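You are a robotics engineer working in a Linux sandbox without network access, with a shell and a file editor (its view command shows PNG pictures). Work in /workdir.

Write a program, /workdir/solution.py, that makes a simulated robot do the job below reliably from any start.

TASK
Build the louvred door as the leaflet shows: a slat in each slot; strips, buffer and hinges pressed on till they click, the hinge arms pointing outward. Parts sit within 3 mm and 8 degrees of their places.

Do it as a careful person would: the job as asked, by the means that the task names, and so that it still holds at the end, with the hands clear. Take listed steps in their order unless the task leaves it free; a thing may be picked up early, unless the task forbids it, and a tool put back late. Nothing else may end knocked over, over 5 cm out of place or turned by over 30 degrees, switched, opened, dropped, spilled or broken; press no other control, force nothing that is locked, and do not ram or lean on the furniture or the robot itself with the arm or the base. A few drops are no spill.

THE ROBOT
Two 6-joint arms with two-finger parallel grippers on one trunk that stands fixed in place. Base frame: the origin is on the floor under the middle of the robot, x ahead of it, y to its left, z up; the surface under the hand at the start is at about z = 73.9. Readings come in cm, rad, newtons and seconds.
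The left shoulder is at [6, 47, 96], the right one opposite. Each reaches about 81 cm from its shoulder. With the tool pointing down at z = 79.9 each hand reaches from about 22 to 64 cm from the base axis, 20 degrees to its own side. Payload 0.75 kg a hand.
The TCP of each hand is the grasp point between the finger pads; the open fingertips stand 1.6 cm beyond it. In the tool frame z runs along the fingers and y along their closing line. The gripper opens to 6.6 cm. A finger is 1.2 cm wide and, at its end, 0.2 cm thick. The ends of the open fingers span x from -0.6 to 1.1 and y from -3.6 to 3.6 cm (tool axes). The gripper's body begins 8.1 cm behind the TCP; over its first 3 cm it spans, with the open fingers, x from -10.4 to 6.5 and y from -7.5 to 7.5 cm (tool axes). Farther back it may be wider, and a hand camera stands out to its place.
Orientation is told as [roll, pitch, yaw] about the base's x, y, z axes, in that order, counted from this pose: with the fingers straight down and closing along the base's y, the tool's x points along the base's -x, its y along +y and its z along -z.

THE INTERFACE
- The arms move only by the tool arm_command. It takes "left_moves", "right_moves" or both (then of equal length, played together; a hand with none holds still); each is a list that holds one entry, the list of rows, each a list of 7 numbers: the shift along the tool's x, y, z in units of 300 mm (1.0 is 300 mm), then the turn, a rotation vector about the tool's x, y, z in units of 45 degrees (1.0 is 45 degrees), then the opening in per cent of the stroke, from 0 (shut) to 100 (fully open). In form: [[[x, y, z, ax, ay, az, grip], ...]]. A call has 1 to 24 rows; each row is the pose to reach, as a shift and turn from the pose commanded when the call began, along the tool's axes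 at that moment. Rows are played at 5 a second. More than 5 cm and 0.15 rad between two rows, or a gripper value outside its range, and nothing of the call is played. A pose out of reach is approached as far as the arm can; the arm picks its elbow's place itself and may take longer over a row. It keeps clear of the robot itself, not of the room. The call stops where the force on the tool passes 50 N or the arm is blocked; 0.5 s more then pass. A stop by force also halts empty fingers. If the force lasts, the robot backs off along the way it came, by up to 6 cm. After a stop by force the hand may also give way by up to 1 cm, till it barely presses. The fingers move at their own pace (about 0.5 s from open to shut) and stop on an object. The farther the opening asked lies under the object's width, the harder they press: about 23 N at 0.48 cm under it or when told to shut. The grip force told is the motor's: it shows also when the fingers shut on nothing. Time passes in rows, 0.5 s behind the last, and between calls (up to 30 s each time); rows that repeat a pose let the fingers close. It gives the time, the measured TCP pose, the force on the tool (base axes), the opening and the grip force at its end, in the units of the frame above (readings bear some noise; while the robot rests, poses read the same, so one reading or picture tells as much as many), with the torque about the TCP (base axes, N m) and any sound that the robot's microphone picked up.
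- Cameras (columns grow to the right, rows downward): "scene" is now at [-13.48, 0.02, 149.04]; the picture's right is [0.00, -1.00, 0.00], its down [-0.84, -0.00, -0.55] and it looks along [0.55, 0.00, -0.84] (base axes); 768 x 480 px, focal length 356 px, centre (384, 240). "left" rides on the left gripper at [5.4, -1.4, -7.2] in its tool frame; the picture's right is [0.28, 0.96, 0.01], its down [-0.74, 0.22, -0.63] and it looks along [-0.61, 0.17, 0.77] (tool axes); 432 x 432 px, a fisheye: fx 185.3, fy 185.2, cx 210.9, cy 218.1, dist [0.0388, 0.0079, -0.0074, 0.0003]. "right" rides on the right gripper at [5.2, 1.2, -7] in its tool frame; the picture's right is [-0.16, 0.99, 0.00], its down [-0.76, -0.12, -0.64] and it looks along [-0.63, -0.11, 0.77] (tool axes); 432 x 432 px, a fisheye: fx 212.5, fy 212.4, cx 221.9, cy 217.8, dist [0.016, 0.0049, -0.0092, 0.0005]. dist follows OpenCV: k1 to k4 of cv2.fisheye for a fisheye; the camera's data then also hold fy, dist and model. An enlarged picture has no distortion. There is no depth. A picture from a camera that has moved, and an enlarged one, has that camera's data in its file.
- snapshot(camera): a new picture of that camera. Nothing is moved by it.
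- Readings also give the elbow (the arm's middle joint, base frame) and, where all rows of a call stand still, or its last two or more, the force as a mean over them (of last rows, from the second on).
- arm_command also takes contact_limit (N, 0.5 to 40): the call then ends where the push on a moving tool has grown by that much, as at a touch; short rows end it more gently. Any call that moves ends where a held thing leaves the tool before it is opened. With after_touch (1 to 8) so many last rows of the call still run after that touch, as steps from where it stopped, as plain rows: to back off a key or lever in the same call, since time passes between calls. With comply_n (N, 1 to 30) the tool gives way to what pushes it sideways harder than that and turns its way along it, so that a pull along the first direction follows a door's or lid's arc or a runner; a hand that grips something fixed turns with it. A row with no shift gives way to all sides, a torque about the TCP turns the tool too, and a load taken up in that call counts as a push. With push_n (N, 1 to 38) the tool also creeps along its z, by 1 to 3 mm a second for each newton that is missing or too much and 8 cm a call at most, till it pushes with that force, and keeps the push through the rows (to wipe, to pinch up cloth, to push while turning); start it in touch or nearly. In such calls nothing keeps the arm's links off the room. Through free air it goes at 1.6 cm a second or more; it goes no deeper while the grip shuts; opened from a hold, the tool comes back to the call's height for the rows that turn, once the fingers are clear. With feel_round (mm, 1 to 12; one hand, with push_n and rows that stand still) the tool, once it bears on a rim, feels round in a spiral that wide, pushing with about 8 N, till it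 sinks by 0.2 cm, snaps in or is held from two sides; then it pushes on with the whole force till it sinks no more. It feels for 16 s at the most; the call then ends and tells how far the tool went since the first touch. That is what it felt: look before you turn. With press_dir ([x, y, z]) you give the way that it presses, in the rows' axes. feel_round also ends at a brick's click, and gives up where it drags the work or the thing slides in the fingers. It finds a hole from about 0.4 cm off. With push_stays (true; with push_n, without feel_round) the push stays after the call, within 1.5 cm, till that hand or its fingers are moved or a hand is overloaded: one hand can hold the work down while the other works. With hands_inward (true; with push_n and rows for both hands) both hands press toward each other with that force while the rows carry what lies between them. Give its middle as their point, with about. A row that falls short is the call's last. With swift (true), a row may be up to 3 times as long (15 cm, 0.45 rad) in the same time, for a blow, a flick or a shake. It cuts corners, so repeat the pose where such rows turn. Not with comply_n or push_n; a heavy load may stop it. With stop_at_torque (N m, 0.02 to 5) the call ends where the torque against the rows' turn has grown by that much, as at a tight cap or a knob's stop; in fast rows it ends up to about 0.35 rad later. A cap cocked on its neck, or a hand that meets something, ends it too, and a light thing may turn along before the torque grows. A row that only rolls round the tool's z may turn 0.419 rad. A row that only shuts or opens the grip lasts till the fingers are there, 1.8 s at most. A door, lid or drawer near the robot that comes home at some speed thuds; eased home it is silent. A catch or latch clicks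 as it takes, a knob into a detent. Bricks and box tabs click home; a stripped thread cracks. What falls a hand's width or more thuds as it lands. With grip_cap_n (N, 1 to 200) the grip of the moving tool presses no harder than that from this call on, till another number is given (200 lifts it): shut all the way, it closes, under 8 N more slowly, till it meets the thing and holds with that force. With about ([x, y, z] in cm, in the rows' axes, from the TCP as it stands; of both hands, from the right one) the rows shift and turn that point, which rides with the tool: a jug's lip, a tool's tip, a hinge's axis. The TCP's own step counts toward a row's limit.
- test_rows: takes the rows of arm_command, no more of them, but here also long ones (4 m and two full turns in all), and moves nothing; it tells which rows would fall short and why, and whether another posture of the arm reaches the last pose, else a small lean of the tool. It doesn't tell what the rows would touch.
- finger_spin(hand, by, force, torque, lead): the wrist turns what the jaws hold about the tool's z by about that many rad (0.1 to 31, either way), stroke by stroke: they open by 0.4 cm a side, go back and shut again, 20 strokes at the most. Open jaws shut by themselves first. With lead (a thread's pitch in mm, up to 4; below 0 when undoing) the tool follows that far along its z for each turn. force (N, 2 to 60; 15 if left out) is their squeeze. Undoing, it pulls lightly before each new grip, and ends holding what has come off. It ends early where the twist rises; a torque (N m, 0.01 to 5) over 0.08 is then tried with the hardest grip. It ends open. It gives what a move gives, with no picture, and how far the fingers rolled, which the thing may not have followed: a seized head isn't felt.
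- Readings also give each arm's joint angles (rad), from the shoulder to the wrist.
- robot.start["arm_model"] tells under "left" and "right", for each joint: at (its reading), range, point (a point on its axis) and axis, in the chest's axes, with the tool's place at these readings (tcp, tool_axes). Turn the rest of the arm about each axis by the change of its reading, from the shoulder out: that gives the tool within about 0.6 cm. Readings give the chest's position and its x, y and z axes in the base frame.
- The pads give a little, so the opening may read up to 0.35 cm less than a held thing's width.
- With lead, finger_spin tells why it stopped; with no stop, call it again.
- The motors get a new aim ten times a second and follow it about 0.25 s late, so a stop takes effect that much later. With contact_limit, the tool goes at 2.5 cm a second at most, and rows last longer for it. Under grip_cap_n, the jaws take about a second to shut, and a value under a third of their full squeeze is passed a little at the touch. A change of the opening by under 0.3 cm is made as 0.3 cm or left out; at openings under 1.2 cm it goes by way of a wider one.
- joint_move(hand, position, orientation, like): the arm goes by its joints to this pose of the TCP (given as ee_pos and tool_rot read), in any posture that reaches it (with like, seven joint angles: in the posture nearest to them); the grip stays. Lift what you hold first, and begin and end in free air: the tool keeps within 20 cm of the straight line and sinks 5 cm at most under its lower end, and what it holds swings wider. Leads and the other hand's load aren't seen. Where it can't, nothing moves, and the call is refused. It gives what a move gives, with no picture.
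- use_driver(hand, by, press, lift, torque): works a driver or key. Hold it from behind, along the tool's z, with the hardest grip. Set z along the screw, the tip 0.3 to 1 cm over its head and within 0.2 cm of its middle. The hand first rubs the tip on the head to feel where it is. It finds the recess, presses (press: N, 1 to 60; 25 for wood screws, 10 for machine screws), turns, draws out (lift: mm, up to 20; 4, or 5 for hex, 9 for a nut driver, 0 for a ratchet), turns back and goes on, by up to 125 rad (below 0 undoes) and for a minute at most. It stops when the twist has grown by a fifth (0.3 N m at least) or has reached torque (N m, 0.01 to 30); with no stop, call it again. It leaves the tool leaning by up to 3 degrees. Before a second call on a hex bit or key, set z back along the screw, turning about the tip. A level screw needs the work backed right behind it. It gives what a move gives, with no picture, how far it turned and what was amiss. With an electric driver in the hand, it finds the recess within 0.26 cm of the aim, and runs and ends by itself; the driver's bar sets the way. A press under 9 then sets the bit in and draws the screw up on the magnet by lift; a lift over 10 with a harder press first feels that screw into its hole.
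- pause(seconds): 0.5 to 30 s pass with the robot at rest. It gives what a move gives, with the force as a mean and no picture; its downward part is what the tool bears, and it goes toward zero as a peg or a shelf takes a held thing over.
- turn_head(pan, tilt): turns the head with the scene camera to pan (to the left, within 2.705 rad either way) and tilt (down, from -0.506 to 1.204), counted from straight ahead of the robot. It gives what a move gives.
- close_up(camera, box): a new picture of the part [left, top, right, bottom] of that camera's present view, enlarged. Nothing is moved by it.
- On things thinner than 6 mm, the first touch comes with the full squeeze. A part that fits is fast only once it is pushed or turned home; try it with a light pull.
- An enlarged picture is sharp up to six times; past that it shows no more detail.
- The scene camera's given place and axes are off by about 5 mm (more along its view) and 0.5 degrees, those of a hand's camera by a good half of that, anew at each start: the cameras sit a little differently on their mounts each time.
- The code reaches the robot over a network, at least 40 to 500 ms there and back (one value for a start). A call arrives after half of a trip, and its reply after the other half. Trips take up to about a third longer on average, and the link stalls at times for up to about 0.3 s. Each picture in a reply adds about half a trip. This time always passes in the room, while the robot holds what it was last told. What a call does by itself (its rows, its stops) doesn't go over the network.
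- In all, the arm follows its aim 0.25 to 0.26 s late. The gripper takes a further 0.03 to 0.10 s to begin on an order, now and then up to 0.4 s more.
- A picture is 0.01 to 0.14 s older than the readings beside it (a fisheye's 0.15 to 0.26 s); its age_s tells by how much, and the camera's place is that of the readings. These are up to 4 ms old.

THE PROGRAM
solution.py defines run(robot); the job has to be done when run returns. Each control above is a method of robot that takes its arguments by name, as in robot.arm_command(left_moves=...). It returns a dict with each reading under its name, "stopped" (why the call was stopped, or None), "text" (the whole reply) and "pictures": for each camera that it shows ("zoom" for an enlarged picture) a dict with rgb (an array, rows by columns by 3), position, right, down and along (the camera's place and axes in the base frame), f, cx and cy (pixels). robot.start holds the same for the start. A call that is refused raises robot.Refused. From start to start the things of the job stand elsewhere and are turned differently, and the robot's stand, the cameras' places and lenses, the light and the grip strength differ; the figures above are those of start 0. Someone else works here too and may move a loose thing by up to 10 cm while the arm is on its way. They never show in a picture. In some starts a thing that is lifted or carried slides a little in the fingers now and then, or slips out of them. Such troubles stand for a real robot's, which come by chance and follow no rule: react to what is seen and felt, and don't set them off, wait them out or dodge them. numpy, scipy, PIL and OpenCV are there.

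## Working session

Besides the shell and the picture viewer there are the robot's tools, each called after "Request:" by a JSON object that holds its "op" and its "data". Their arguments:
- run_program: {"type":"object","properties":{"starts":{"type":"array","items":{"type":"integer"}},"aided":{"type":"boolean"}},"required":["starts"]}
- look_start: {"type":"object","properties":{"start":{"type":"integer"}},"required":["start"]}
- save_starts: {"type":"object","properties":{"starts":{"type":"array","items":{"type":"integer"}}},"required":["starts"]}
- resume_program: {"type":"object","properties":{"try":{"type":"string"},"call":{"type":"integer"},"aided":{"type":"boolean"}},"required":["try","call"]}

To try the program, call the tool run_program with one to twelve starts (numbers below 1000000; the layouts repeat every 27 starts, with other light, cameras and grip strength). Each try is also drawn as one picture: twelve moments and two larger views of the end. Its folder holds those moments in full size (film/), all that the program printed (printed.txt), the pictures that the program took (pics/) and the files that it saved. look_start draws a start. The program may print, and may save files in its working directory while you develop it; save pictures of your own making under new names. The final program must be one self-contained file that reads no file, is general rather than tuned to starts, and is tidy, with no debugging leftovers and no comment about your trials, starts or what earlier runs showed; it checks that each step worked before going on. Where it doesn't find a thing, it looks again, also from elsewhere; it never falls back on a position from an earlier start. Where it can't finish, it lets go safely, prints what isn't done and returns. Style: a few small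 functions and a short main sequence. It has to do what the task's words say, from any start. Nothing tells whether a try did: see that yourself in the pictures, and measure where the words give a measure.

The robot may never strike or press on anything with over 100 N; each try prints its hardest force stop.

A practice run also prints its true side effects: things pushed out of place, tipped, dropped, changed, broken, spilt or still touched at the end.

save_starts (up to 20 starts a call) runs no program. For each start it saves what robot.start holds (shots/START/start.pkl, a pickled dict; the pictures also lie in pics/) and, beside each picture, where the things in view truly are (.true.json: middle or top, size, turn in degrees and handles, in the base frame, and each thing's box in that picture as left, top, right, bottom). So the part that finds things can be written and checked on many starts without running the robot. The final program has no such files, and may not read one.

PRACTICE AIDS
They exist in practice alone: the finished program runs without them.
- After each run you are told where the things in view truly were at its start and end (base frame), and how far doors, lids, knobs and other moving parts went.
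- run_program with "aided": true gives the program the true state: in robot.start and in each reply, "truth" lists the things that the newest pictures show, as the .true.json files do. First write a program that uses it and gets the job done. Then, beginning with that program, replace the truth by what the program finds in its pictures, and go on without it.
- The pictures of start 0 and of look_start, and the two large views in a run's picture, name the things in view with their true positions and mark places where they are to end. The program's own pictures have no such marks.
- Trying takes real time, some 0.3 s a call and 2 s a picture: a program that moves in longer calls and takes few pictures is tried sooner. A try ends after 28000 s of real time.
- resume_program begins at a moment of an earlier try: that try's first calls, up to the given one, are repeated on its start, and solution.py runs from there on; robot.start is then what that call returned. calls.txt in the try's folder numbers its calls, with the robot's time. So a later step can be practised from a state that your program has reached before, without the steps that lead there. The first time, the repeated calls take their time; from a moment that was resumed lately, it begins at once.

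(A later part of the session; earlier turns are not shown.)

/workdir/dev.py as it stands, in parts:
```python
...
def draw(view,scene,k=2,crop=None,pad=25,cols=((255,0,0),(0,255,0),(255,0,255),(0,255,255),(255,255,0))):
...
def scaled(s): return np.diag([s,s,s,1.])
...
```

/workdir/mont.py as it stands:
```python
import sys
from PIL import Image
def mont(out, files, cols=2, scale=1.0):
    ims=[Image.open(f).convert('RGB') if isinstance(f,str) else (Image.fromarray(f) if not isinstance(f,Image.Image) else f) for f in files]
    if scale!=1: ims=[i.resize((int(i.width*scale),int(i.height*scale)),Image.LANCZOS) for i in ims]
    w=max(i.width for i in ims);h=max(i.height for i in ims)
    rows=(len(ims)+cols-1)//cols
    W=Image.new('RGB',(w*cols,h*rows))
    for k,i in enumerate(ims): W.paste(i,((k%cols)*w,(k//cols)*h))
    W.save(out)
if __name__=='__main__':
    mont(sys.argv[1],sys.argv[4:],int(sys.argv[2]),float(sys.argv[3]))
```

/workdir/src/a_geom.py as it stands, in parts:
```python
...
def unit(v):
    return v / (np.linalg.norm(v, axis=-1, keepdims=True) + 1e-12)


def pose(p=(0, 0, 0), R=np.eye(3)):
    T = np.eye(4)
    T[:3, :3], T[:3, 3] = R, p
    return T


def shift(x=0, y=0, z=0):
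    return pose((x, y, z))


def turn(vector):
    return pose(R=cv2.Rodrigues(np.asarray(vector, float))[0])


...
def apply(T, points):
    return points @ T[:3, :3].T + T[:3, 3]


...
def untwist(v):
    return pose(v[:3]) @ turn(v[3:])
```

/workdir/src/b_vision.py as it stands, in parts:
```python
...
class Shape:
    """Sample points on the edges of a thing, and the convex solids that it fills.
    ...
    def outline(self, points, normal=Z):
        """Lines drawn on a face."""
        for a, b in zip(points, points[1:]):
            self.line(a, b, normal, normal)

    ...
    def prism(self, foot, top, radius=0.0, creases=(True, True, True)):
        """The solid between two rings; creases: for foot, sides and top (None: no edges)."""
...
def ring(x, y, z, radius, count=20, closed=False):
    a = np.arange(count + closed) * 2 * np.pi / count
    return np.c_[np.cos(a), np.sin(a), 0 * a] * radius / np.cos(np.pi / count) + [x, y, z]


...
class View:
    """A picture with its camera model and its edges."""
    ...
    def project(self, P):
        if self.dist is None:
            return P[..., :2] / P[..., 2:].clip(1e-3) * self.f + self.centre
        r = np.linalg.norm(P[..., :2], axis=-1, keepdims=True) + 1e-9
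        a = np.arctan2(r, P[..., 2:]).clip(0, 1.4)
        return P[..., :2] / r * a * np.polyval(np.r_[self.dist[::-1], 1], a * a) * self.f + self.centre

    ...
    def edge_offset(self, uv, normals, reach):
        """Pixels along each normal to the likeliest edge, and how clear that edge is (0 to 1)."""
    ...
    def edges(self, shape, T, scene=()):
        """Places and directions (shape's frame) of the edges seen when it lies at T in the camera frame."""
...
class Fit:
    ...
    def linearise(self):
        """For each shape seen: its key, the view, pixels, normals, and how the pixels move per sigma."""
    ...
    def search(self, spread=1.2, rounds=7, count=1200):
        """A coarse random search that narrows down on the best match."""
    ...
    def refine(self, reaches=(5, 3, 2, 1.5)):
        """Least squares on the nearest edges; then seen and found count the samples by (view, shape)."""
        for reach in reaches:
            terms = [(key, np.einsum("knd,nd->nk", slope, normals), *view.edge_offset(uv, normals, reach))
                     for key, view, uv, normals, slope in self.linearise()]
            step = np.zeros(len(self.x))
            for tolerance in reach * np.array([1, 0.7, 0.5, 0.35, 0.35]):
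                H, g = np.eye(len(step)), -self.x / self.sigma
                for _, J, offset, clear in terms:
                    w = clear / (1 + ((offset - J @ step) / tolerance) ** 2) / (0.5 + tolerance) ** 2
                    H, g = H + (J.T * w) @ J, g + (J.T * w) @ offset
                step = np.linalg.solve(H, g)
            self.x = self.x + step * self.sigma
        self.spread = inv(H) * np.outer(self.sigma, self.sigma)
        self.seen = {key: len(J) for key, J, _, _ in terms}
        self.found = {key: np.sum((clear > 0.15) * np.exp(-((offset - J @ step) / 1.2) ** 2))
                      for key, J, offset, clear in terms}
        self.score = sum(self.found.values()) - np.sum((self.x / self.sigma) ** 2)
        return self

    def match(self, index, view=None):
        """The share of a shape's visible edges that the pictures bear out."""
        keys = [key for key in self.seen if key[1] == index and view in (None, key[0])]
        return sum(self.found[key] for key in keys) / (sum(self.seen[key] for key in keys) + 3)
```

View /workdir/v/a.png

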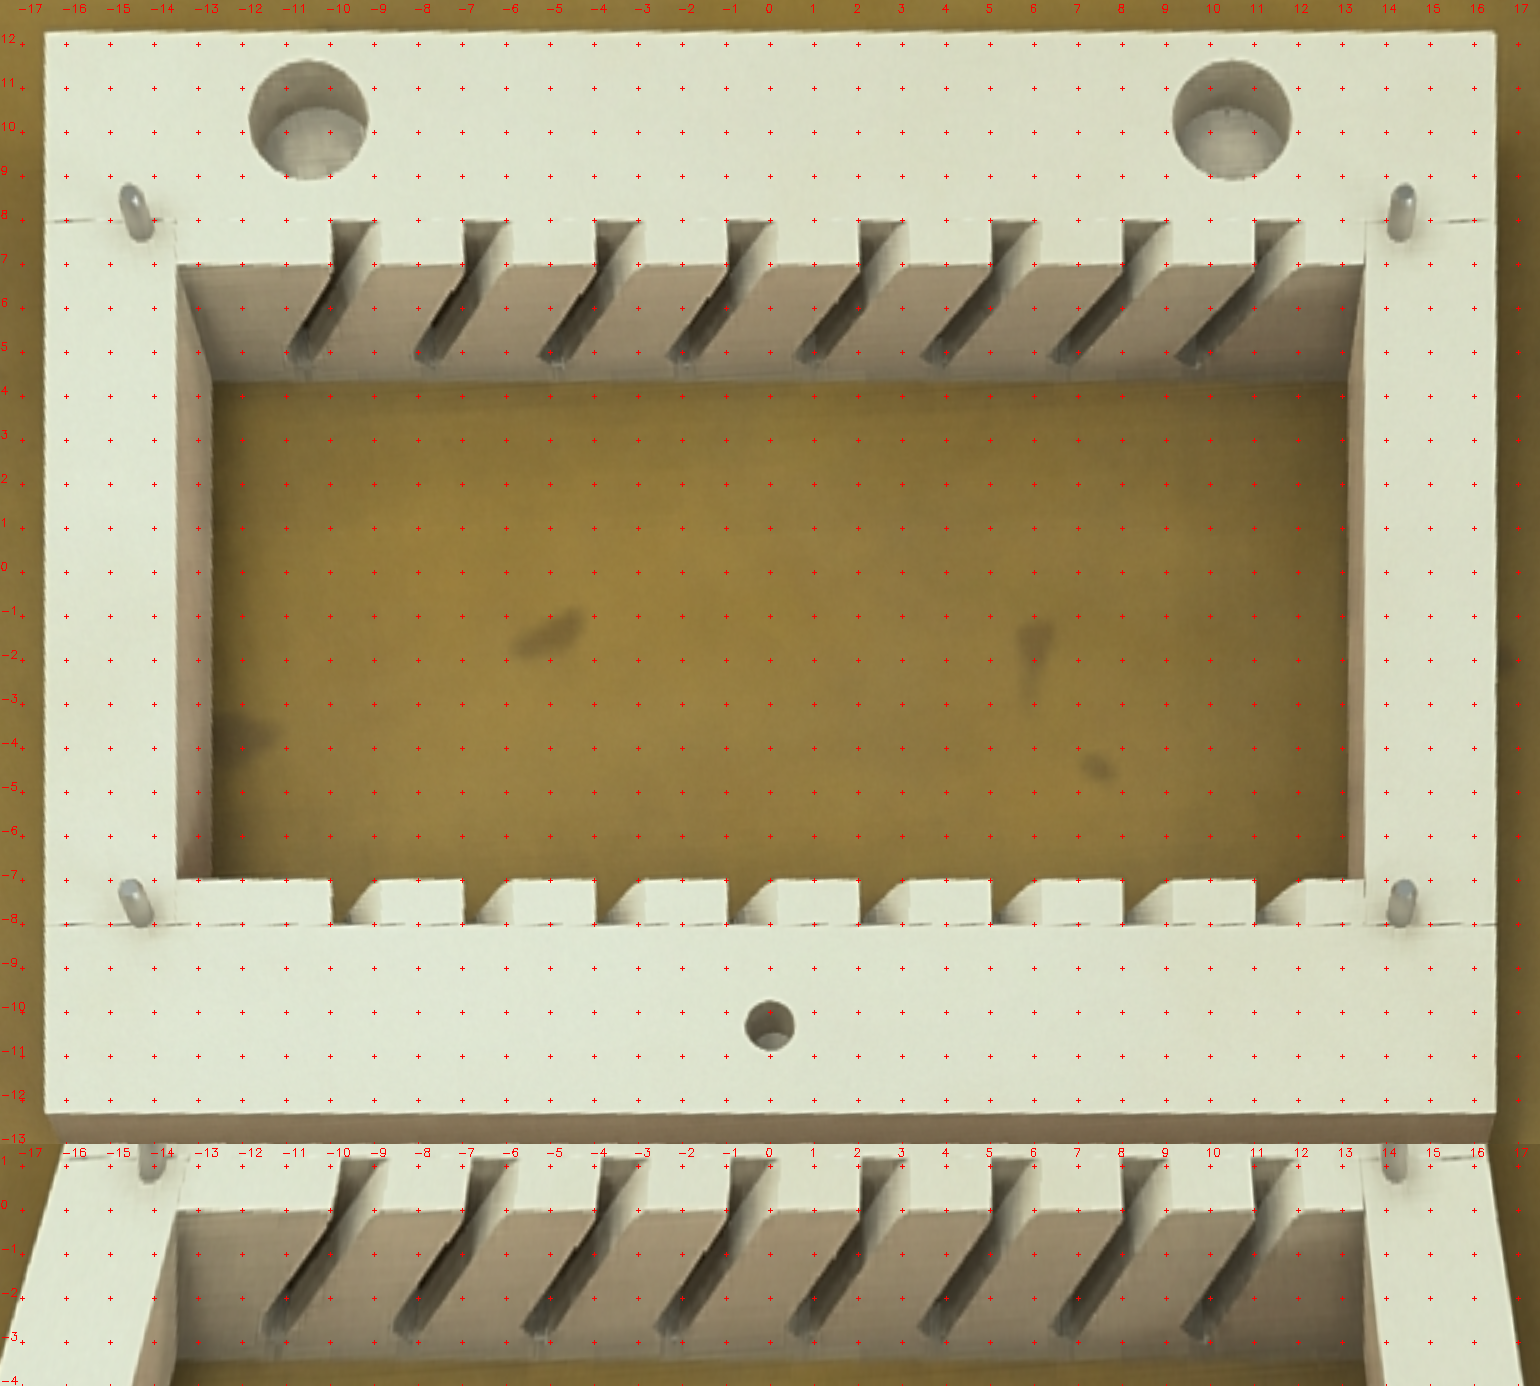

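Request:
{"op": "run_program", "data": {"starts": [2,3,4,5,6,7,8,9,10,12,13,14], "aided": true}}

```text
start 2: the program ran to its end; ended at 104 s after 57 calls; force stops 0; side effects: none; picture: runs/008_start2/film.png
truly, at the start (base frame, cm): door frame middle [44.5, -3.1, 77.3], turned -87.0 degrees; louvre slat middle [31.9, 42.9, 77.5], turned 122.0 degrees; louvre slat middle [33.6, 40.1, 77.5], turned 122.0 degrees; louvre slat middle [35.3, 37.4, 77.5], turned 122.0 degrees; louvre slat middle [37.0, 34.7, 77.5], turned 122.0 degrees; louvre slat middle [38.7, 32.0, 77.5], turned 122.0 degrees; louvre slat middle [40.4, 29.3, 77.5], turned 122.0 degrees; louvre slat middle [42.1, 26.5, 77.5], turned 122.0 degrees; louvre slat middle [43.8, 23.8, 77.5], turned 122.0 degrees; cover strip middle [47.5, -26.1, 75.8], turned 0.0 degrees; cover strip middle [45.9, -45.7, 75.8], turned -1.0 degrees; door hinge middle [69.5, -34.6, 77.1], turned -86.0 degrees; door hinge middle [51.2, -31.3, 76.4], turned -94.0 degrees; door buffer middle [33.8, -30.8, 75.7], turned 35.0 degrees; slat rack middle [37.9, 33.3, 76.0], turned -58.0 degrees; hinge holder middle [46.8, -37.3, 75.8], turned -86.0 degrees
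truly, at the end (base frame, cm): door frame middle [44.5, -3.1, 77.3], turned -87.0 degrees; louvre slat middle [31.9, 42.9, 77.5], turned 122.0 degrees; louvre slat middle [33.6, 40.1, 77.5], turned 122.0 degrees; louvre slat middle [35.3, 37.4, 77.5], turned 122.0 degrees; louvre slat middle [37.0, 34.7, 77.5], turned 122.0 degrees; louvre slat middle [38.7, 32.0, 77.5], turned 122.0 degrees; louvre slat middle [40.4, 29.3, 77.5], turned 122.0 degrees; louvre slat middle [42.1, 26.5, 77.5], turned 122.0 degrees; louvre slat middle [43.8, 23.8, 77.5], turned 122.0 degrees; cover strip middle [47.5, -26.1, 75.8], turned 0.0 degrees; cover strip middle [45.9, -45.7, 75.8], turned -1.0 degrees; door hinge middle [69.5, -34.6, 77.1], turned -86.0 degrees; door hinge middle [51.2, -31.3, 76.4], turned -94.0 degrees; door buffer middle [33.8, -30.8, 75.7], turned 35.0 degrees; corner post middle [29.9, 75.6, 82.2], turned -73.0 degrees; cupboard top middle [38.3, 61.1, 78.2], turned -173.0 degrees
t0 1799106581.6599572
took 62.028531074523926

start 3: the program ran to its end; ended at 98 s after 57 calls; force stops 0; side effects: none; picture: runs/008_start3/film.png
truly, at the start (base frame, cm): door frame middle [38.6, 0.6, 77.0], turned -16.0 degrees; louvre slat middle [36.1, 35.6, 77.2], turned 81.0 degrees; louvre slat middle [37.4, 33.1, 77.2], turned 81.0 degrees; louvre slat middle [38.7, 30.6, 77.2], turned 81.0 degrees; louvre slat middle [39.9, 28.1, 77.2], turned 81.0 degrees; louvre slat middle [41.2, 25.6, 77.2], turned 81.0 degrees; louvre slat middle [42.4, 23.1, 77.2], turned 81.0 degrees; louvre slat middle [43.7, 20.5, 77.2], turned 81.0 degrees; louvre slat middle [45.0, 18.0, 77.2], turned 81.0 degrees; cover strip middle [32.3, -19.9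, 75.7], turned -10.0 degrees; cover strip middle [32.1, -27.4, 75.7], turned -21.0 degrees; door hinge middle [39.4, -45.4, 76.9], turned -50.0 degrees; door hinge middle [49.0, -40.9, 76.9], turned -166.0 degrees; door buffer middle [35.4, -15.2, 75.7], turned -98.0 degrees; hinge holder middle [29.0, -37.2, 75.7], turned -99.0 degrees; slat rack middle [40.5, 26.8, 75.9], turned -63.0 degrees
truly, at the end (base frame, cm): door frame middle [38.6, 0.6, 77.0], turned -16.0 degrees; louvre slat middle [36.1, 35.6, 77.2], turned 81.0 degrees; louvre slat middle [37.4, 33.1, 77.2], turned 81.0 degrees; louvre slat middle [38.7, 30.6, 77.2], turned 81.0 degrees; louvre slat middle [39.9, 28.1, 77.2], turned 81.0 degrees; louvre slat middle [41.2, 25.6, 77.2], turned 81.0 degrees; louvre slat middle [42.4, 23.1, 77.2], turned 81.0 degrees; louvre slat middle [43.7, 20.5, 77.2], turned 81.0 degrees; louvre slat middle [45.0, 18.0, 77.2], turned 81.0 degrees; cover strip middle [32.3, -19.9, 75.7], turned -10.0 degrees; cover strip middle [32.1, -27.4, 75.7], turned -21.0 degrees; door hinge middle [39.4, -45.4, 76.9], turned -50.0 degrees; door hinge middle [49.0, -40.9, 76.9], turned -166.0 degrees; door buffer middle [35.4, -15.2, 75.7], turned -98.0 degrees; hinge holder middle [29.0, -37.2, 75.7], turned -99.0 degrees; plinth clip middle [27.4, -74.3, 77.0], turned -99.0 degrees
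t0 1799106582.3729408
took 63.7652952671051

start 4: the program ran to its end; ended at 91 s after 57 calls; force stops 0; side effects: none; picture: runs/008_start4/film.png
truly, at the start (base frame, cm): door frame middle [41.4, -1.5, 77.1], turned 7.0 degrees; louvre slat middle [23.5, 42.1, 77.3], turned 101.0 degrees; louvre slat middle [25.4, 40.0, 77.3], turned 101.0 degrees; louvre slat middle [27.4, 37.8, 77.3], turned 101.0 degrees; louvre slat middle [29.3, 35.7, 77.3], turned 101.0 degrees; louvre slat middle [31.3, 33.5, 77.3], turned 101.0 degrees; louvre slat middle [33.2, 31.4, 77.3], turned 101.0 degrees; louvre slat middle [35.2, 29.2, 77.3], turned 101.0 degrees; louvre slat middle [37.1, 27.1, 77.3], turned 101.0 degrees; cover strip middle [43.3, -21.1, 75.7], turned 12.0 degrees; cover strip middle [45.1, -28.9, 75.7], turned -172.0 degrees; door hinge middle [64.9, -23.2, 76.9], turned -87.0 degrees; door hinge middle [40.2, -46.4, 76.9], turned 109.0 degrees; door buffer middle [67.9, -38.5, 75.7], turned -17.0 degrees; hinge holder middle [46.8, -36.2, 75.8], turned -79.0 degrees; slat rack middle [30.3, 34.6, 75.9], turned -48.0 degrees
truly, at the end (base frame, cm): door frame middle [41.4, -1.5, 77.1], turned 7.0 degrees; louvre slat middle [23.5, 42.1, 77.3], turned 101.0 degrees; louvre slat middle [25.4, 40.0, 77.3], turned 101.0 degrees; louvre slat middle [27.4, 37.8, 77.3], turned 101.0 degrees; louvre slat middle [29.3, 35.7, 77.3], turned 101.0 degrees; louvre slat middle [31.3, 33.5, 77.3], turned 101.0 degrees; louvre slat middle [33.2, 31.4, 77.3], turned 101.0 degrees; louvre slat middle [35.2, 29.2, 77.3], turned 101.0 degrees; louvre slat middle [37.1, 27.1, 77.3], turned 101.0 degrees; cover strip middle [43.3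, -21.1, 75.7], turned 12.0 degrees; cover strip middle [45.1, -28.9, 75.7], turned -172.0 degrees; door hinge middle [64.9, -23.2, 76.9], turned -87.0 degrees; door hinge middle [40.2, -46.4, 76.9], turned 109.0 degrees; door buffer middle [67.9, -38.5, 75.7], turned -17.0 degrees; board rest middle [29.7, 61.0, 75.6], turned -93.0 degrees; cupboard top middle [32.9, 66.6, 78.1], turned -180.0 degrees
t0 1799106598.3548093
took 59.414228439331055

start 5: the program ran to its end; ended at 87 s after 57 calls; force stops 0; side effects: none; picture: runs/008_start5/film.png
truly, at the start (base frame, cm): door frame middle [41.3, 8.8, 76.3], turned -175.0 degrees; louvre slat middle [45.5, 56.3, 76.5], turned 105.0 degrees; louvre slat middle [46.3, 53.5, 76.5], turned 105.0 degrees; louvre slat middle [47.0, 50.8, 76.5], turned 105.0 degrees; louvre slat middle [47.8, 48.1, 76.5], turned 105.0 degrees; louvre slat middle [48.5, 45.3, 76.5], turned 105.0 degrees; louvre slat middle [49.2, 42.6, 76.5], turned 105.0 degrees; louvre slat middle [50.0, 39.9, 76.5], turned 105.0 degrees; louvre slat middle [50.7, 37.1, 76.5], turned 105.0 degrees; cover strip middle [53.9, -9.9, 75.0], turned -174.0 degrees; cover strip middle [49.8, -14.9, 75.0], turned 4.0 degrees; door hinge middle [49.2, -23.1, 76.7], turned -86.0 degrees; door hinge middle [51.0, -31.9, 76.2], turned 137.0 degrees; door buffer middle [66.8, -22.8, 75.0], turned 30.0 degrees; slat rack middle [48.1, 46.7, 75.2], turned -75.0 degrees; hinge holder middle [44.9, -23.4, 75.0], turned -86.0 degrees
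truly, at the end (base frame, cm): door frame middle [41.3, 8.8, 76.3], turned -175.0 degrees; louvre slat middle [45.5, 56.3, 76.5], turned 105.0 degrees; louvre slat middle [46.3, 53.5, 76.5], turned 105.0 degrees; louvre slat middle [47.0, 50.8, 76.5], turned 105.0 degrees; louvre slat middle [47.8, 48.1, 76.5], turned 105.0 degrees; louvre slat middle [48.5, 45.3, 76.5], turned 105.0 degrees; louvre slat middle [49.2, 42.6, 76.5], turned 105.0 degrees; louvre slat middle [50.0, 39.9, 76.5], turned 105.0 degrees; louvre slat middle [50.7, 37.1, 76.5], turned 105.0 degrees; cover strip middle [53.9, -9.9, 75.0], turned -174.0 degrees; cover strip middle [49.8, -14.9, 75.0], turned 4.0 degrees; door hinge middle [49.2, -23.1, 76.7], turned -86.0 degrees; door hinge middle [51.0, -31.9, 76.2], turned 137.0 degrees; door buffer middle [66.8, -22.8, 75.0], turned 30.0 degrees; cupboard top middle [32.4, 76.2, 77.5], turned -171.0 degrees; slat rack middle [48.1, 46.7, 75.2], turned -75.0 degrees
t0 1799106581.3323333
took 55.73404502868652

start 6: the program ran to its end; ended at 83 s after 58 calls; force stops 0; side effects: none; picture: runs/008_start6/film.png
truly, at the start (base frame, cm): door frame middle [38.4, -6.8, 76.6], turned -80.0 degrees; louvre slat middle [37.8, 40.9, 76.8], turned 101.0 degrees; louvre slat middle [38.4, 37.8, 76.8], turned 101.0 degrees; louvre slat middle [39.0, 34.7, 76.8], turned 101.0 degrees; louvre slat middle [39.6, 31.6, 76.8], turned 101.0 degrees; louvre slat middle [40.3, 28.5, 76.8], turned 101.0 degrees; louvre slat middle [40.9, 25.4, 76.8], turned 101.0 degrees; louvre slat middle [41.5, 22.3, 76.8], turned 101.0 degrees; louvre slat middle [42.1, 19.1, 76.8], turned 101.0 degrees; cover strip middle [50.4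, -27.2, 75.2], turned 10.0 degrees; cover strip middle [50.6, -48.6, 75.2], turned 11.0 degrees; door hinge middle [64.9, -35.8, 75.8], turned 2.0 degrees; door hinge middle [66.8, -29.3, 76.5], turned 77.0 degrees; door buffer middle [53.3, -32.9, 75.1], turned -57.0 degrees; hinge holder middle [48.7, -41.7, 75.2], turned -78.0 degrees; slat rack middle [39.9, 30.0, 75.4], turned -79.0 degrees
truly, at the end (base frame, cm): door frame middle [38.4, -6.8, 76.6], turned -80.0 degrees; louvre slat middle [37.8, 40.9, 76.8], turned 101.0 degrees; louvre slat middle [38.4, 37.8, 76.8], turned 101.0 degrees; louvre slat middle [39.0, 34.7, 76.8], turned 101.0 degrees; louvre slat middle [39.6, 31.6, 76.8], turned 101.0 degrees; louvre slat middle [40.3, 28.5, 76.8], turned 101.0 degrees; louvre slat middle [40.9, 25.4, 76.8], turned 101.0 degrees; louvre slat middle [41.5, 22.3, 76.8], turned 101.0 degrees; louvre slat middle [42.1, 19.1, 76.8], turned 101.0 degrees; cover strip middle [50.4, -27.2, 75.2], turned 10.0 degrees; cover strip middle [50.6, -48.6, 75.2], turned 11.0 degrees; door hinge middle [64.9, -35.8, 75.8], turned 2.0 degrees; door hinge middle [66.8, -29.3, 76.5], turned 77.0 degrees; door buffer middle [53.3, -32.9, 75.1], turned -57.0 degrees; corner post middle [19.5, 71.1, 81.5], turned -66.0 degrees; cupboard top middle [24.9, 59.4, 77.5], turned -165.0 degrees
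t0 1799106618.473195
took 57.278249740600586

start 7: the program ran to its end; ended at 85 s after 57 calls; force stops 0; side effects: none; picture: runs/008_start7/film.png
truly, at the start (base frame, cm): door frame middle [38.5, 1.7, 76.7], turned -101.0 degrees; louvre slat middle [53.5, 44.4, 76.9], turned -178.0 degrees; louvre slat middle [52.6, 41.5, 76.9], turned -177.0 degrees; louvre slat middle [53.8, 38.8, 76.9], turned -178.0 degrees; louvre slat middle [54.0, 35.9, 76.9], turned -178.0 degrees; louvre slat middle [54.1, 33.1, 76.9], turned -178.0 degrees; louvre slat middle [54.2, 30.3, 76.9], turned -178.0 degrees; louvre slat middle [54.4, 27.5, 76.9], turned -178.0 degrees; louvre slat middle [54.5, 24.7, 76.9], turned -178.0 degrees; cover strip middle [53.5, -16.5, 75.4], turned -88.0 degrees; cover strip middle [36.9, -20.3, 75.4], turned 13.0 degrees; door hinge middle [30.1, -46.8, 76.5], turned 150.0 degrees; door hinge middle [39.7, -44.7, 76.5], turned -59.0 degrees; door buffer middle [22.6, -30.3, 75.4], turned 90.0 degrees; hinge holder middle [37.1, -31.7, 75.4], turned -62.0 degrees
truly, at the end (base frame, cm): door frame middle [38.5, 1.7, 76.7], turned -101.0 degrees; louvre slat middle [53.5, 44.4, 76.9], turned -178.0 degrees; louvre slat middle [52.6, 41.5, 76.9], turned -177.0 degrees; louvre slat middle [53.8, 38.8, 76.9], turned -178.0 degrees; louvre slat middle [54.0, 35.9, 76.9], turned -178.0 degrees; louvre slat middle [54.1, 33.1, 76.9], turned -178.0 degrees; louvre slat middle [54.2, 30.3, 76.9], turned -178.0 degrees; louvre slat middle [54.4, 27.5, 76.9], turned -178.0 degrees; louvre slat middle [54.5, 24.7, 76.9], turned -178.0 degrees; cover strip middle [53.5, -16.5, 75.4], turned -88.0 degrees; cover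 strip middle [36.9, -20.3, 75.4], turned 13.0 degrees; door hinge middle [30.1, -46.8, 76.5], turned 150.0 degrees; door hinge middle [39.7, -44.7, 76.5], turned -59.0 degrees; door buffer middle [22.6, -30.3, 75.4], turned 90.0 degrees; plinth clip middle [34.8, -73.3, 76.8], turned -98.0 degrees; leg plate middle [41.6, -74.2, 76.6], turned -98.0 degrees
t0 1799106597.1064196
took 58.36672806739807

start 8: the program ran to its end; ended at 88 s after 57 calls; force stops 0; side effects: none; picture: runs/008_start8/film.png
truly, at the start (base frame, cm): door frame middle [41.6, -1.0, 76.3], turned -91.0 degrees; louvre slat middle [54.0, 43.2, 76.5], turned -164.0 degrees; louvre slat middle [54.8, 40.4, 76.5], turned -164.0 degrees; louvre slat middle [55.5, 37.7, 76.5], turned -164.0 degrees; louvre slat middle [56.2, 35.0, 76.5], turned -164.0 degrees; louvre slat middle [57.0, 32.3, 76.5], turned -164.0 degrees; louvre slat middle [56.3, 29.2, 76.5], turned -165.0 degrees; louvre slat middle [58.5, 26.9, 76.5], turned -164.0 degrees; louvre slat middle [59.2, 24.2, 76.5], turned -164.0 degrees; cover strip middle [60.2, -19.3, 75.0], turned -87.0 degrees; cover strip middle [42.0, -28.6, 75.0], turned 178.0 degrees; door hinge middle [47.6, -42.4, 76.1], turned 36.0 degrees; door hinge middle [42.7, -43.2, 75.6], turned -81.0 degrees; door buffer middle [52.0, -24.7, 75.0], turned -150.0 degrees; hinge holder middle [44.3, -37.9, 75.0], turned -90.0 degrees; slat rack middle [56.6, 33.7, 75.2], turned -75.0 degrees
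truly, at the end (base frame, cm): door frame middle [41.6, -1.0, 76.3], turned -91.0 degrees; louvre slat middle [54.0, 43.2, 76.5], turned -164.0 degrees; louvre slat middle [54.8, 40.4, 76.5], turned -164.0 degrees; louvre slat middle [55.5, 37.7, 76.5], turned -164.0 degrees; louvre slat middle [56.2, 35.0, 76.5], turned -164.0 degrees; louvre slat middle [57.0, 32.3, 76.5], turned -164.0 degrees; louvre slat middle [56.3, 29.2, 76.5], turned -165.0 degrees; louvre slat middle [58.5, 26.9, 76.5], turned -164.0 degrees; louvre slat middle [59.2, 24.2, 76.5], turned -164.0 degrees; cover strip middle [60.2, -19.3, 75.0], turned -87.0 degrees; cover strip middle [42.0, -28.6, 75.0], turned 178.0 degrees; door hinge middle [47.6, -42.4, 76.1], turned 36.0 degrees; door hinge middle [42.7, -43.2, 75.6], turned -81.0 degrees; door buffer middle [52.0, -24.7, 75.0], turned -150.0 degrees; plinth clip middle [39.7, -73.7, 76.3], turned -97.0 degrees; hinge holder middle [44.3, -37.9, 75.0], turned -90.0 degrees
t0 1799106617.5867426
took 57.44993710517883

start 9: the program ran to its end; ended at 108 s after 57 calls; force stops 0; side effects: none; picture: runs/008_start9/film.png
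truly, at the start (base frame, cm): door frame middle [47.0, -8.0, 76.9], turned -92.0 degrees; louvre slat middle [52.6, 39.2, 77.1], turned 114.0 degrees; louvre slat middle [51.7, 36.2, 77.1], turned 114.0 degrees; louvre slat middle [50.7, 33.2, 77.1], turned 114.0 degrees; louvre slat middle [49.8, 30.2, 77.1], turned 114.0 degrees; louvre slat middle [48.9, 27.2, 77.1], turned 114.0 degrees; louvre slat middle [48.0, 24.2, 77.1], turned 114.0 degrees; louvre slat middle [47.1, 21.2, 77.1], turned 114.0 degrees; louvre slat middle [46.1, 18.2, 77.1], turned 114.0 degrees; cover strip middle [48.4, -31.1, 75.4], turned 6.0 degrees; cover strip middle [55.1, -35.9, 75.4], turned 2.0 degrees; door hinge middle [60.7, -51.4, 76.0], turned -88.0 degrees; door hinge middle [39.6, -52.2, 76.7], turned 19.0 degrees; door buffer middle [48.8, -53.2, 75.4], turned -118.0 degrees; slat rack middle [49.4, 28.7, 75.6], turned -107.0 degrees; hinge holder middle [49.0, -44.2, 75.5], turned -92.0 degrees
truly, at the end (base frame, cm): door frame middle [47.0, -8.0, 76.9], turned -92.0 degrees; louvre slat middle [52.6, 39.2, 77.1], turned 114.0 degrees; louvre slat middle [51.7, 36.2, 77.1], turned 114.0 degrees; louvre slat middle [50.7, 33.2, 77.1], turned 114.0 degrees; louvre slat middle [49.8, 30.2, 77.1], turned 114.0 degrees; louvre slat middle [48.9, 27.2, 77.1], turned 114.0 degrees; louvre slat middle [48.0, 24.2, 77.1], turned 114.0 degrees; louvre slat middle [47.1, 21.2, 77.1], turned 114.0 degrees; louvre slat middle [46.1, 18.2, 77.1], turned 114.0 degrees; cover strip middle [48.4, -31.1, 75.4], turned 6.0 degrees; cover strip middle [55.1, -35.9, 75.4], turned 2.0 degrees; door hinge middle [60.7, -51.4, 76.0], turned -88.0 degrees; door hinge middle [39.6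, -52.2, 76.7], turned 19.0 degrees; door buffer middle [48.8, -53.2, 75.4], turned -118.0 degrees; corner post middle [40.0, 75.3, 82.1], turned -88.0 degrees; corner post middle [45.9, 75.5, 82.1], turned -88.0 degrees
t0 1799106616.9651344
took 64.9819188117981

start 10: the program ran to its end; ended at 88 s after 58 calls; force stops 0; side effects: none; picture: runs/008_start10/film.png
truly, at the start (base frame, cm): door frame middle [42.2, 2.1, 76.5], turned -88.0 degrees; louvre slat middle [36.7, 46.5, 76.7], turned 167.0 degrees; louvre slat middle [37.2, 43.2, 76.7], turned 168.0 degrees; louvre slat middle [36.6, 40.1, 76.7], turned 168.0 degrees; louvre slat middle [35.9, 37.0, 76.7], turned 168.0 degrees; louvre slat middle [35.2, 34.0, 76.7], turned 168.0 degrees; louvre slat middle [34.5, 30.9, 76.7], turned 168.0 degrees; louvre slat middle [33.8, 27.9, 76.7], turned 168.0 degrees; louvre slat middle [33.1, 24.8, 76.7], turned 168.0 degrees; cover strip middle [49.7, -22.8, 75.0], turned -177.0 degrees; cover strip middle [47.9, -28.3, 75.0], turned 10.0 degrees; door hinge middle [66.8, -39.1, 76.3], turned -117.0 degrees; door hinge middle [27.9, -23.5, 76.3], turned 104.0 degrees; door buffer middle [59.0, -3.7, 75.0], turned -95.0 degrees; slat rack middle [35.5, 35.5, 75.2], turned -103.0 degrees; hinge holder middle [44.0, -39.3, 77.8], turned 102.0 degrees
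truly, at the end (base frame, cm): door frame middle [42.2, 2.1, 76.5], turned -88.0 degrees; louvre slat middle [36.7, 46.5, 76.7], turned 167.0 degrees; louvre slat middle [37.2, 43.2, 76.7], turned 168.0 degrees; louvre slat middle [36.6, 40.1, 76.7], turned 168.0 degrees; louvre slat middle [35.9, 37.0, 76.7], turned 168.0 degrees; louvre slat middle [35.2, 34.0, 76.7], turned 168.0 degrees; louvre slat middle [34.5, 30.9, 76.7], turned 168.0 degrees; louvre slat middle [33.8, 27.9, 76.7], turned 168.0 degrees; louvre slat middle [33.1, 24.8, 76.7], turned 168.0 degrees; cover strip middle [49.7, -22.8, 75.0], turned -177.0 degrees; cover strip middle [47.9, -28.3, 75.0], turned 10.0 degrees; door hinge middle [66.8, -39.1, 76.3], turned -117.0 degrees; door hinge middle [27.9, -23.5, 76.3], turned 104.0 degrees; door buffer middle [59.0, -3.7, 75.0], turned -95.0 degrees; cupboard top middle [34.9, 65.9, 77.4], turned -175.0 degrees; board rest middle [34.8, 61.6, 74.8], turned -83.0 degrees
t0 1799106598.6753445
took 58.34601545333862

start 12: the program ran to its end; ended at 79 s after 57 calls; force stops 0; side effects: none; picture: runs/008_start12/film.png
truly, at the start (base frame, cm): door frame middle [48.0, 3.8, 76.6], turned 178.0 degrees; louvre slat middle [48.6, 50.4, 76.8], turned 97.0 degrees; louvre slat middle [48.6, 47.2, 76.8], turned 97.0 degrees; louvre slat middle [48.5, 44.0, 76.8], turned 97.0 degrees; louvre slat middle [48.5, 40.8, 76.8], turned 97.0 degrees; louvre slat middle [48.5, 37.6, 76.8], turned 97.0 degrees; louvre slat middle [48.4, 34.5, 76.8], turned 97.0 degrees; louvre slat middle [48.4, 31.3, 76.8], turned 97.0 degrees; louvre slat middle [48.3, 28.1, 76.8], turned 97.0 degrees; cover strip middle [70.3, -20.3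, 75.1], turned 89.0 degrees; cover strip middle [51.0, -23.4, 75.1], turned 3.0 degrees; door hinge middle [34.1, -29.8, 75.8], turned 5.0 degrees; door hinge middle [44.8, -42.6, 76.5], turned -1.0 degrees; door buffer middle [54.3, -16.1, 75.1], turned -109.0 degrees; slat rack middle [48.5, 39.2, 75.3], turned -91.0 degrees; hinge holder middle [52.0, -33.7, 75.2], turned -83.0 degrees
truly, at the end (base frame, cm): door frame middle [48.0, 3.8, 76.6], turned 178.0 degrees; louvre slat middle [48.6, 50.4, 76.8], turned 97.0 degrees; louvre slat middle [48.6, 47.2, 76.8], turned 97.0 degrees; louvre slat middle [48.5, 44.0, 76.8], turned 97.0 degrees; louvre slat middle [48.5, 40.8, 76.8], turned 97.0 degrees; louvre slat middle [48.5, 37.6, 76.8], turned 97.0 degrees; louvre slat middle [48.4, 34.5, 76.8], turned 97.0 degrees; louvre slat middle [48.4, 31.3, 76.8], turned 97.0 degrees; louvre slat middle [48.3, 28.1, 76.8], turned 97.0 degrees; cover strip middle [70.3, -20.3, 75.1], turned 89.0 degrees; cover strip middle [51.0, -23.4, 75.1], turned 3.0 degrees; door hinge middle [34.1, -29.8, 75.8], turned 5.0 degrees; door hinge middle [44.8, -42.6, 76.5], turned -1.0 degrees; door buffer middle [54.3, -16.1, 75.1], turned -109.0 degrees; cupboard top middle [39.2, 67.5, 77.5], turned -177.0 degrees; board rest middle [40.1, 64.2, 75.0], turned -84.0 degrees
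t0 1799106615.9310048
took 52.90407943725586

start 13: the program ran to its end; ended at 105 s after 57 calls; force stops 0; side effects: none; picture: runs/008_start13/film.png
truly, at the start (base frame, cm): door frame middle [38.7, -9.8, 76.4], turned -87.0 degrees; louvre slat middle [31.3, 36.5, 76.6], turned 101.0 degrees; louvre slat middle [31.8, 33.5, 76.6], turned 101.0 degrees; louvre slat middle [32.4, 30.4, 76.6], turned 101.0 degrees; louvre slat middle [33.0, 27.4, 76.6], turned 101.0 degrees; louvre slat middle [33.6, 24.3, 76.6], turned 101.0 degrees; louvre slat middle [34.2, 21.3, 76.6], turned 101.0 degrees; louvre slat middle [34.8, 18.2, 76.6], turned 101.0 degrees; louvre slat middle [35.4, 15.2, 76.6], turned 101.0 degrees; cover strip middle [39.7, -32.3, 74.9], turned 10.0 degrees; cover strip middle [42.1, -40.1, 74.9], turned 8.0 degrees; door hinge middle [49.0, -55.9, 76.2], turned 4.0 degrees; door hinge middle [67.9, -34.6, 76.2], turned -106.0 degrees; door buffer middle [70.5, -27.2, 74.9], turned -73.0 degrees; slat rack middle [33.3, 25.8, 75.1], turned -79.0 degrees; hinge holder middle [41.7, -47.6, 75.0], turned -86.0 degrees
truly, at the end (base frame, cm): door frame middle [38.7, -9.8, 76.4], turned -87.0 degrees; louvre slat middle [31.3, 36.5, 76.6], turned 101.0 degrees; louvre slat middle [31.8, 33.5, 76.6], turned 101.0 degrees; louvre slat middle [32.4, 30.4, 76.6], turned 101.0 degrees; louvre slat middle [33.0, 27.4, 76.6], turned 101.0 degrees; louvre slat middle [33.6, 24.3, 76.6], turned 101.0 degrees; louvre slat middle [34.2, 21.3, 76.6], turned 101.0 degrees; louvre slat middle [34.8, 18.2, 76.6], turned 101.0 degrees; louvre slat middle [35.4, 15.2, 76.6], turned 101.0 degrees; cover strip middle [39.7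, -32.3, 74.9], turned 10.0 degrees; cover strip middle [42.1, -40.1, 74.9], turned 8.0 degrees; door hinge middle [49.0, -55.9, 76.2], turned 4.0 degrees; door hinge middle [67.9, -34.6, 76.2], turned -106.0 degrees; door buffer middle [70.5, -27.2, 74.9], turned -73.0 degrees; corner post middle [26.6, 69.0, 81.8], turned -79.0 degrees; corner post middle [32.6, 70.1, 81.8], turned -79.0 degrees
t0 1799106582.51577
took 62.967907667160034

start 14: the program ran to its end; ended at 93 s after 57 calls; force stops 0; side effects: none; picture: runs/008_start14/film.png
truly, at the start (base frame, cm): door frame middle [40.7, 7.0, 77.1], turned 174.0 degrees; louvre slat middle [49.4, 44.6, 77.3], turned 85.0 degrees; louvre slat middle [49.2, 41.4, 77.3], turned 85.0 degrees; louvre slat middle [48.9, 38.3, 77.3], turned 85.0 degrees; louvre slat middle [48.6, 35.1, 77.3], turned 85.0 degrees; louvre slat middle [48.3, 31.9, 77.3], turned 85.0 degrees; louvre slat middle [48.0, 28.8, 77.3], turned 85.0 degrees; louvre slat middle [47.7, 25.6, 77.3], turned 85.0 degrees; louvre slat middle [47.5, 22.5, 77.3], turned 85.0 degrees; cover strip middle [62.1, -9.8, 75.6], turned 85.0 degrees; cover strip middle [41.1, -18.7, 75.6], turned -18.0 degrees; door hinge middle [60.1, -32.8, 76.9], turned -94.0 degrees; door hinge middle [63.7, -42.0, 76.9], turned -54.0 degrees; door buffer middle [28.2, -24.3, 75.6], turned -56.0 degrees; slat rack middle [48.4, 33.5, 75.8], turned -95.0 degrees; hinge holder middle [40.8, -33.9, 75.6], turned 84.0 degrees
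truly, at the end (base frame, cm): door frame middle [40.7, 7.0, 77.1], turned 174.0 degrees; louvre slat middle [49.4, 44.6, 77.3], turned 85.0 degrees; louvre slat middle [49.2, 41.4, 77.3], turned 85.0 degrees; louvre slat middle [48.9, 38.3, 77.3], turned 85.0 degrees; louvre slat middle [48.6, 35.1, 77.3], turned 85.0 degrees; louvre slat middle [48.3, 31.9, 77.3], turned 85.0 degrees; louvre slat middle [48.0, 28.8, 77.3], turned 85.0 degrees; louvre slat middle [47.7, 25.6, 77.3], turned 85.0 degrees; louvre slat middle [47.5, 22.5, 77.3], turned 85.0 degrees; cover strip middle [62.1, -9.8, 75.6], turned 85.0 degrees; cover strip middle [41.1, -18.7, 75.6], turned -18.0 degrees; door hinge middle [60.1, -32.8, 76.9], turned -94.0 degrees; door hinge middle [63.7, -42.0, 76.9], turned -54.0 degrees; door buffer middle [28.2, -24.3, 75.6], turned -56.0 degrees; plinth clip middle [40.8, -70.8, 76.9], turned -96.0 degrees; hinge holder middle [40.8, -33.9, 75.6], turned 84.0 degrees
t0 1799106598.6737213
took 60.59344148635864
```

```bash
cd /workdir; cat >> dev.py <<'EOF'
def data(s): return pickle.load(open(glob.glob(f'/workdir/runs/00[789]_start{s}/data.pkl')[0],'rb'))
def true_scale(D):
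    t=[t for t in D['truth'] if t['name']=='door frame'][0]; return (t['size'][0]+t['size'][1])/57.6,t['foot_top_z'][0]
EOF
python3 -c "
from dev import *
ims=[];b=[]
for s in range(15):
    D=data(s)
    for t,p in D['parts']:
        if t['name'] in ('door hinge','door buffer'):
            V=View(p);u,v=V.project(apply(inv(V.told),np.array(t['centre']))).astype(int); im=p['rgb'][v-90:v+90,u-90:u+90].copy()
            cv2.putText(im,f\"{s} y{t['yaw']:.0f} t{t['tilt']}\",(2,12),0,.45,(255,255,0),1)
            (ims if 'hinge' in t['name'] else b).append(im)
mont('v/b.png',ims+b,9,1)
"
```

```text
(no output)
```

View /workdir/v/b.png

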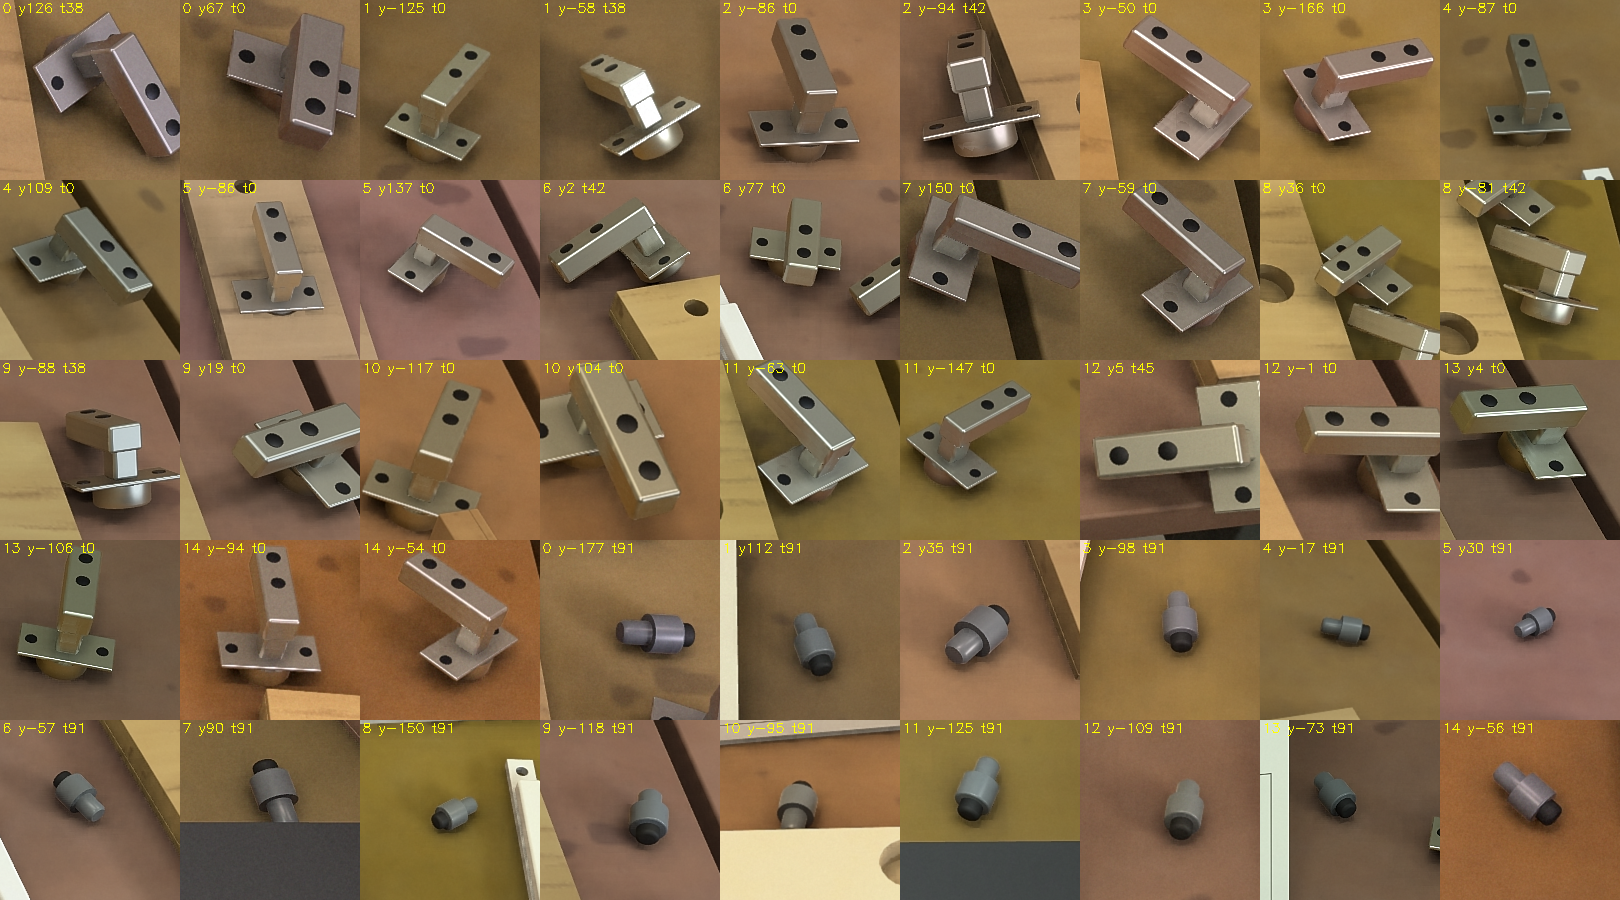

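```bash
cd /workdir; cat > bundle.py <<'EOF'
from dev import *
def pts(shape,T):
    P, along, n1, n2, radius, crease = np.split(shape.samples, [3, 6, 9, 12, 13], 1)
    eye = unit(inv(T)[:3, 3] - P); rim=np.sum(n1*eye,1)*np.sum(n2*eye,1)<0
    out = unit(np.cross(along, eye)); out *= np.sign(np.sum(out * (n1 + n2), 1))[:, None]
    return P + radius * np.where(rim[:, None], out, unit(n1 + n2))
def bundle(make,par,obs,iters=6,psig=0.15,reach0=5,minmatch=0.4,extra=lambda o,T:[]):
    """obs: dict(view,T(x)->pose in cam,sigma,x)"""
    keys=list(par); p0=dict(par)
    for it in range(iters):
        reach=max(1.5,reach0*0.7**it); sh=make(**par); shs=[make(**{**par,k:par[k]+1e-5}) for k in keys]
        H=np.eye(len(keys))/psig**2; g=np.array([p0[k]-par[k] for k in keys])/psig**2; ms=[]
        for o in obs:
            F=Fit([o['view']],lambda x:[[(sh,o['T'](x))]+extra(o,o['T'](x))],o['sigma']); F.x=o['x']; F.refine((reach,reach)); o['x']=F.x; ms.append(F.match(0)); o['m']=ms[-1]
            if ms[-1]<minmatch: continue
            v=o['view'];T=o['T'](F.x); key,_,uv,n,slope=next(F.linearise()); P,_=v.edges(sh,T,F.scenes(F.x)[0]); A=pts(sh,T)
            idx=np.array([np.argmin(np.abs(A-p).sum(1)) for p in P])
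            Jp=np.array([np.sum((v.project(apply(T,pts(s,T)[idx]))-uv)*n,1)*1e5 if len(s.samples)==len(sh.samples) else 0*idx for s in shs]).T
            Jp[np.abs(Jp)>500]=0
            J=np.einsum('knd,nd->nk',slope,n); off,cl=v.edge_offset(uv,n,reach); w=cl/(1+(off/(reach*.4))**2)
            A=np.eye(J.shape[1])+(J.T*w)@J; B=(J.T*w)@Jp
            H+=(Jp.T*w)@Jp-B.T@np.linalg.solve(A,B); g+=(Jp.T*w)@off-B.T@np.linalg.solve(A,(J.T*w)@off-F.x/F.sigma)
        d=np.linalg.solve(H,g); par={k:par[k]+e for k,e in zip(keys,d)}
    print(np.round(ms,2)); print({k:round(float(v),3) for k,v in par.items()})
    return par
EOF
cat > t2.py <<'EOF'
from bundle import *
def hinge(cr,cd,py0,py1,pt,nx,ny0,ny1,ax,ay0,ay1,az0,az1,d1,d2,dr,px,pdy,pr):
    s=Shape(0.211)
    s.prism(ring(0,0,-cd,cr),ring(0,0,0,cr),0,(False,False,None))
    s.box((-2.4,2.4),(py0,py1),(0,pt),0,(False,None,False))
    s.box((-nx,nx),(ny0,ny1),(pt,az0),0,(None,False,None))
    s.box((-ax,ax),(ay0,ay1),(az0,az1),0.1)
    for x,y,z,r in((0,d1,az1,dr),(0,d2,az1,dr),(px,pdy,pt,pr),(-px,pdy,pt,pr)): s.outline(ring(x,y,z,r,14,True))
    return s
par=dict(cr=1.3,cd=1.1,py0=-1.1,py1=1.1,pt=.15,nx=.55,ny0=-.9,ny1=.1,ax=.7,ay0=-1,ay1=4.6,az0=1.8,az1=3.0,d1=2.0,d2=3.8,dr=.33,px=1.8,pdy=0,pr=.3)
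obs=[];sh=hinge(**par)
for s in range(15):
    D=data(s);k,z=true_scale(D)
    for t,p in D['parts']:
        if t['name']=='door hinge':
            v=View(p);best=None
            for roll in ((0,) if t['tilt']<40 else (-.3,.3)):
                T0=pose(t['centre'])@turn(Z*t['yaw']*DEG)@turn(Y*roll)@turn(-X*min(t['tilt'],38)*DEG)
                T=lambda x,T0=T0,v=v,k=k:inv(v.told)@T0@untwist(x)@scaled(k)@shift(0,-1.65,-.95)
                F=Fit([v],lambda x:[[(sh,T(x))]],[.8,.8,.8]+[.03 if t['tilt']==0 else .1]*3).search(count=3000).refine()
                if best is None or F.score>best[0].score: best=F,T
            obs.append(dict(view=v,T=best[1],sigma=best[0].sigma,x=best[0].x)); v._distances=None
par=bundle(hinge,par,obs,10,reach0=8,minmatch=.25);sh=hinge(**par)
mont('v/a.png',[cv2.resize(draw(o['view'],[(sh,o['T'](o['x']))],2,0,8),(260,260),interpolation=cv2.INTER_AREA) for o in obs[:18]],6,1)
EOF
time python3 t2.py
```

```text
[0.74 0.68 0.82 0.75 0.79 0.73 0.74 0.79 0.84 0.77 0.75 0.77 0.73 0.83 0.74 0.78 0.8  0.68 0.72 0.7  0.73 0.72 0.76 0.8  0.71 0.68 0.74 0.86 0.8  0.79]
{'cr': 1.275, 'cd': 1.108, 'py0': -1.161, 'py1': 1.185, 'pt': 0.116, 'nx': 0.566, 'ny0': -0.624, 'ny1': 0.352, 'ax': 0.788, 'ay0': -0.756, 'ay1': 4.646, 'az0': 1.561, 'az1': 2.872, 'd1': 1.886, 'd2': 3.701, 'dr': 0.345, 'px': 1.809, 'pdy': 0.024, 'pr': 0.299}
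real	0m8.053s
user	0m11.257s
sys	0m0.316s
```

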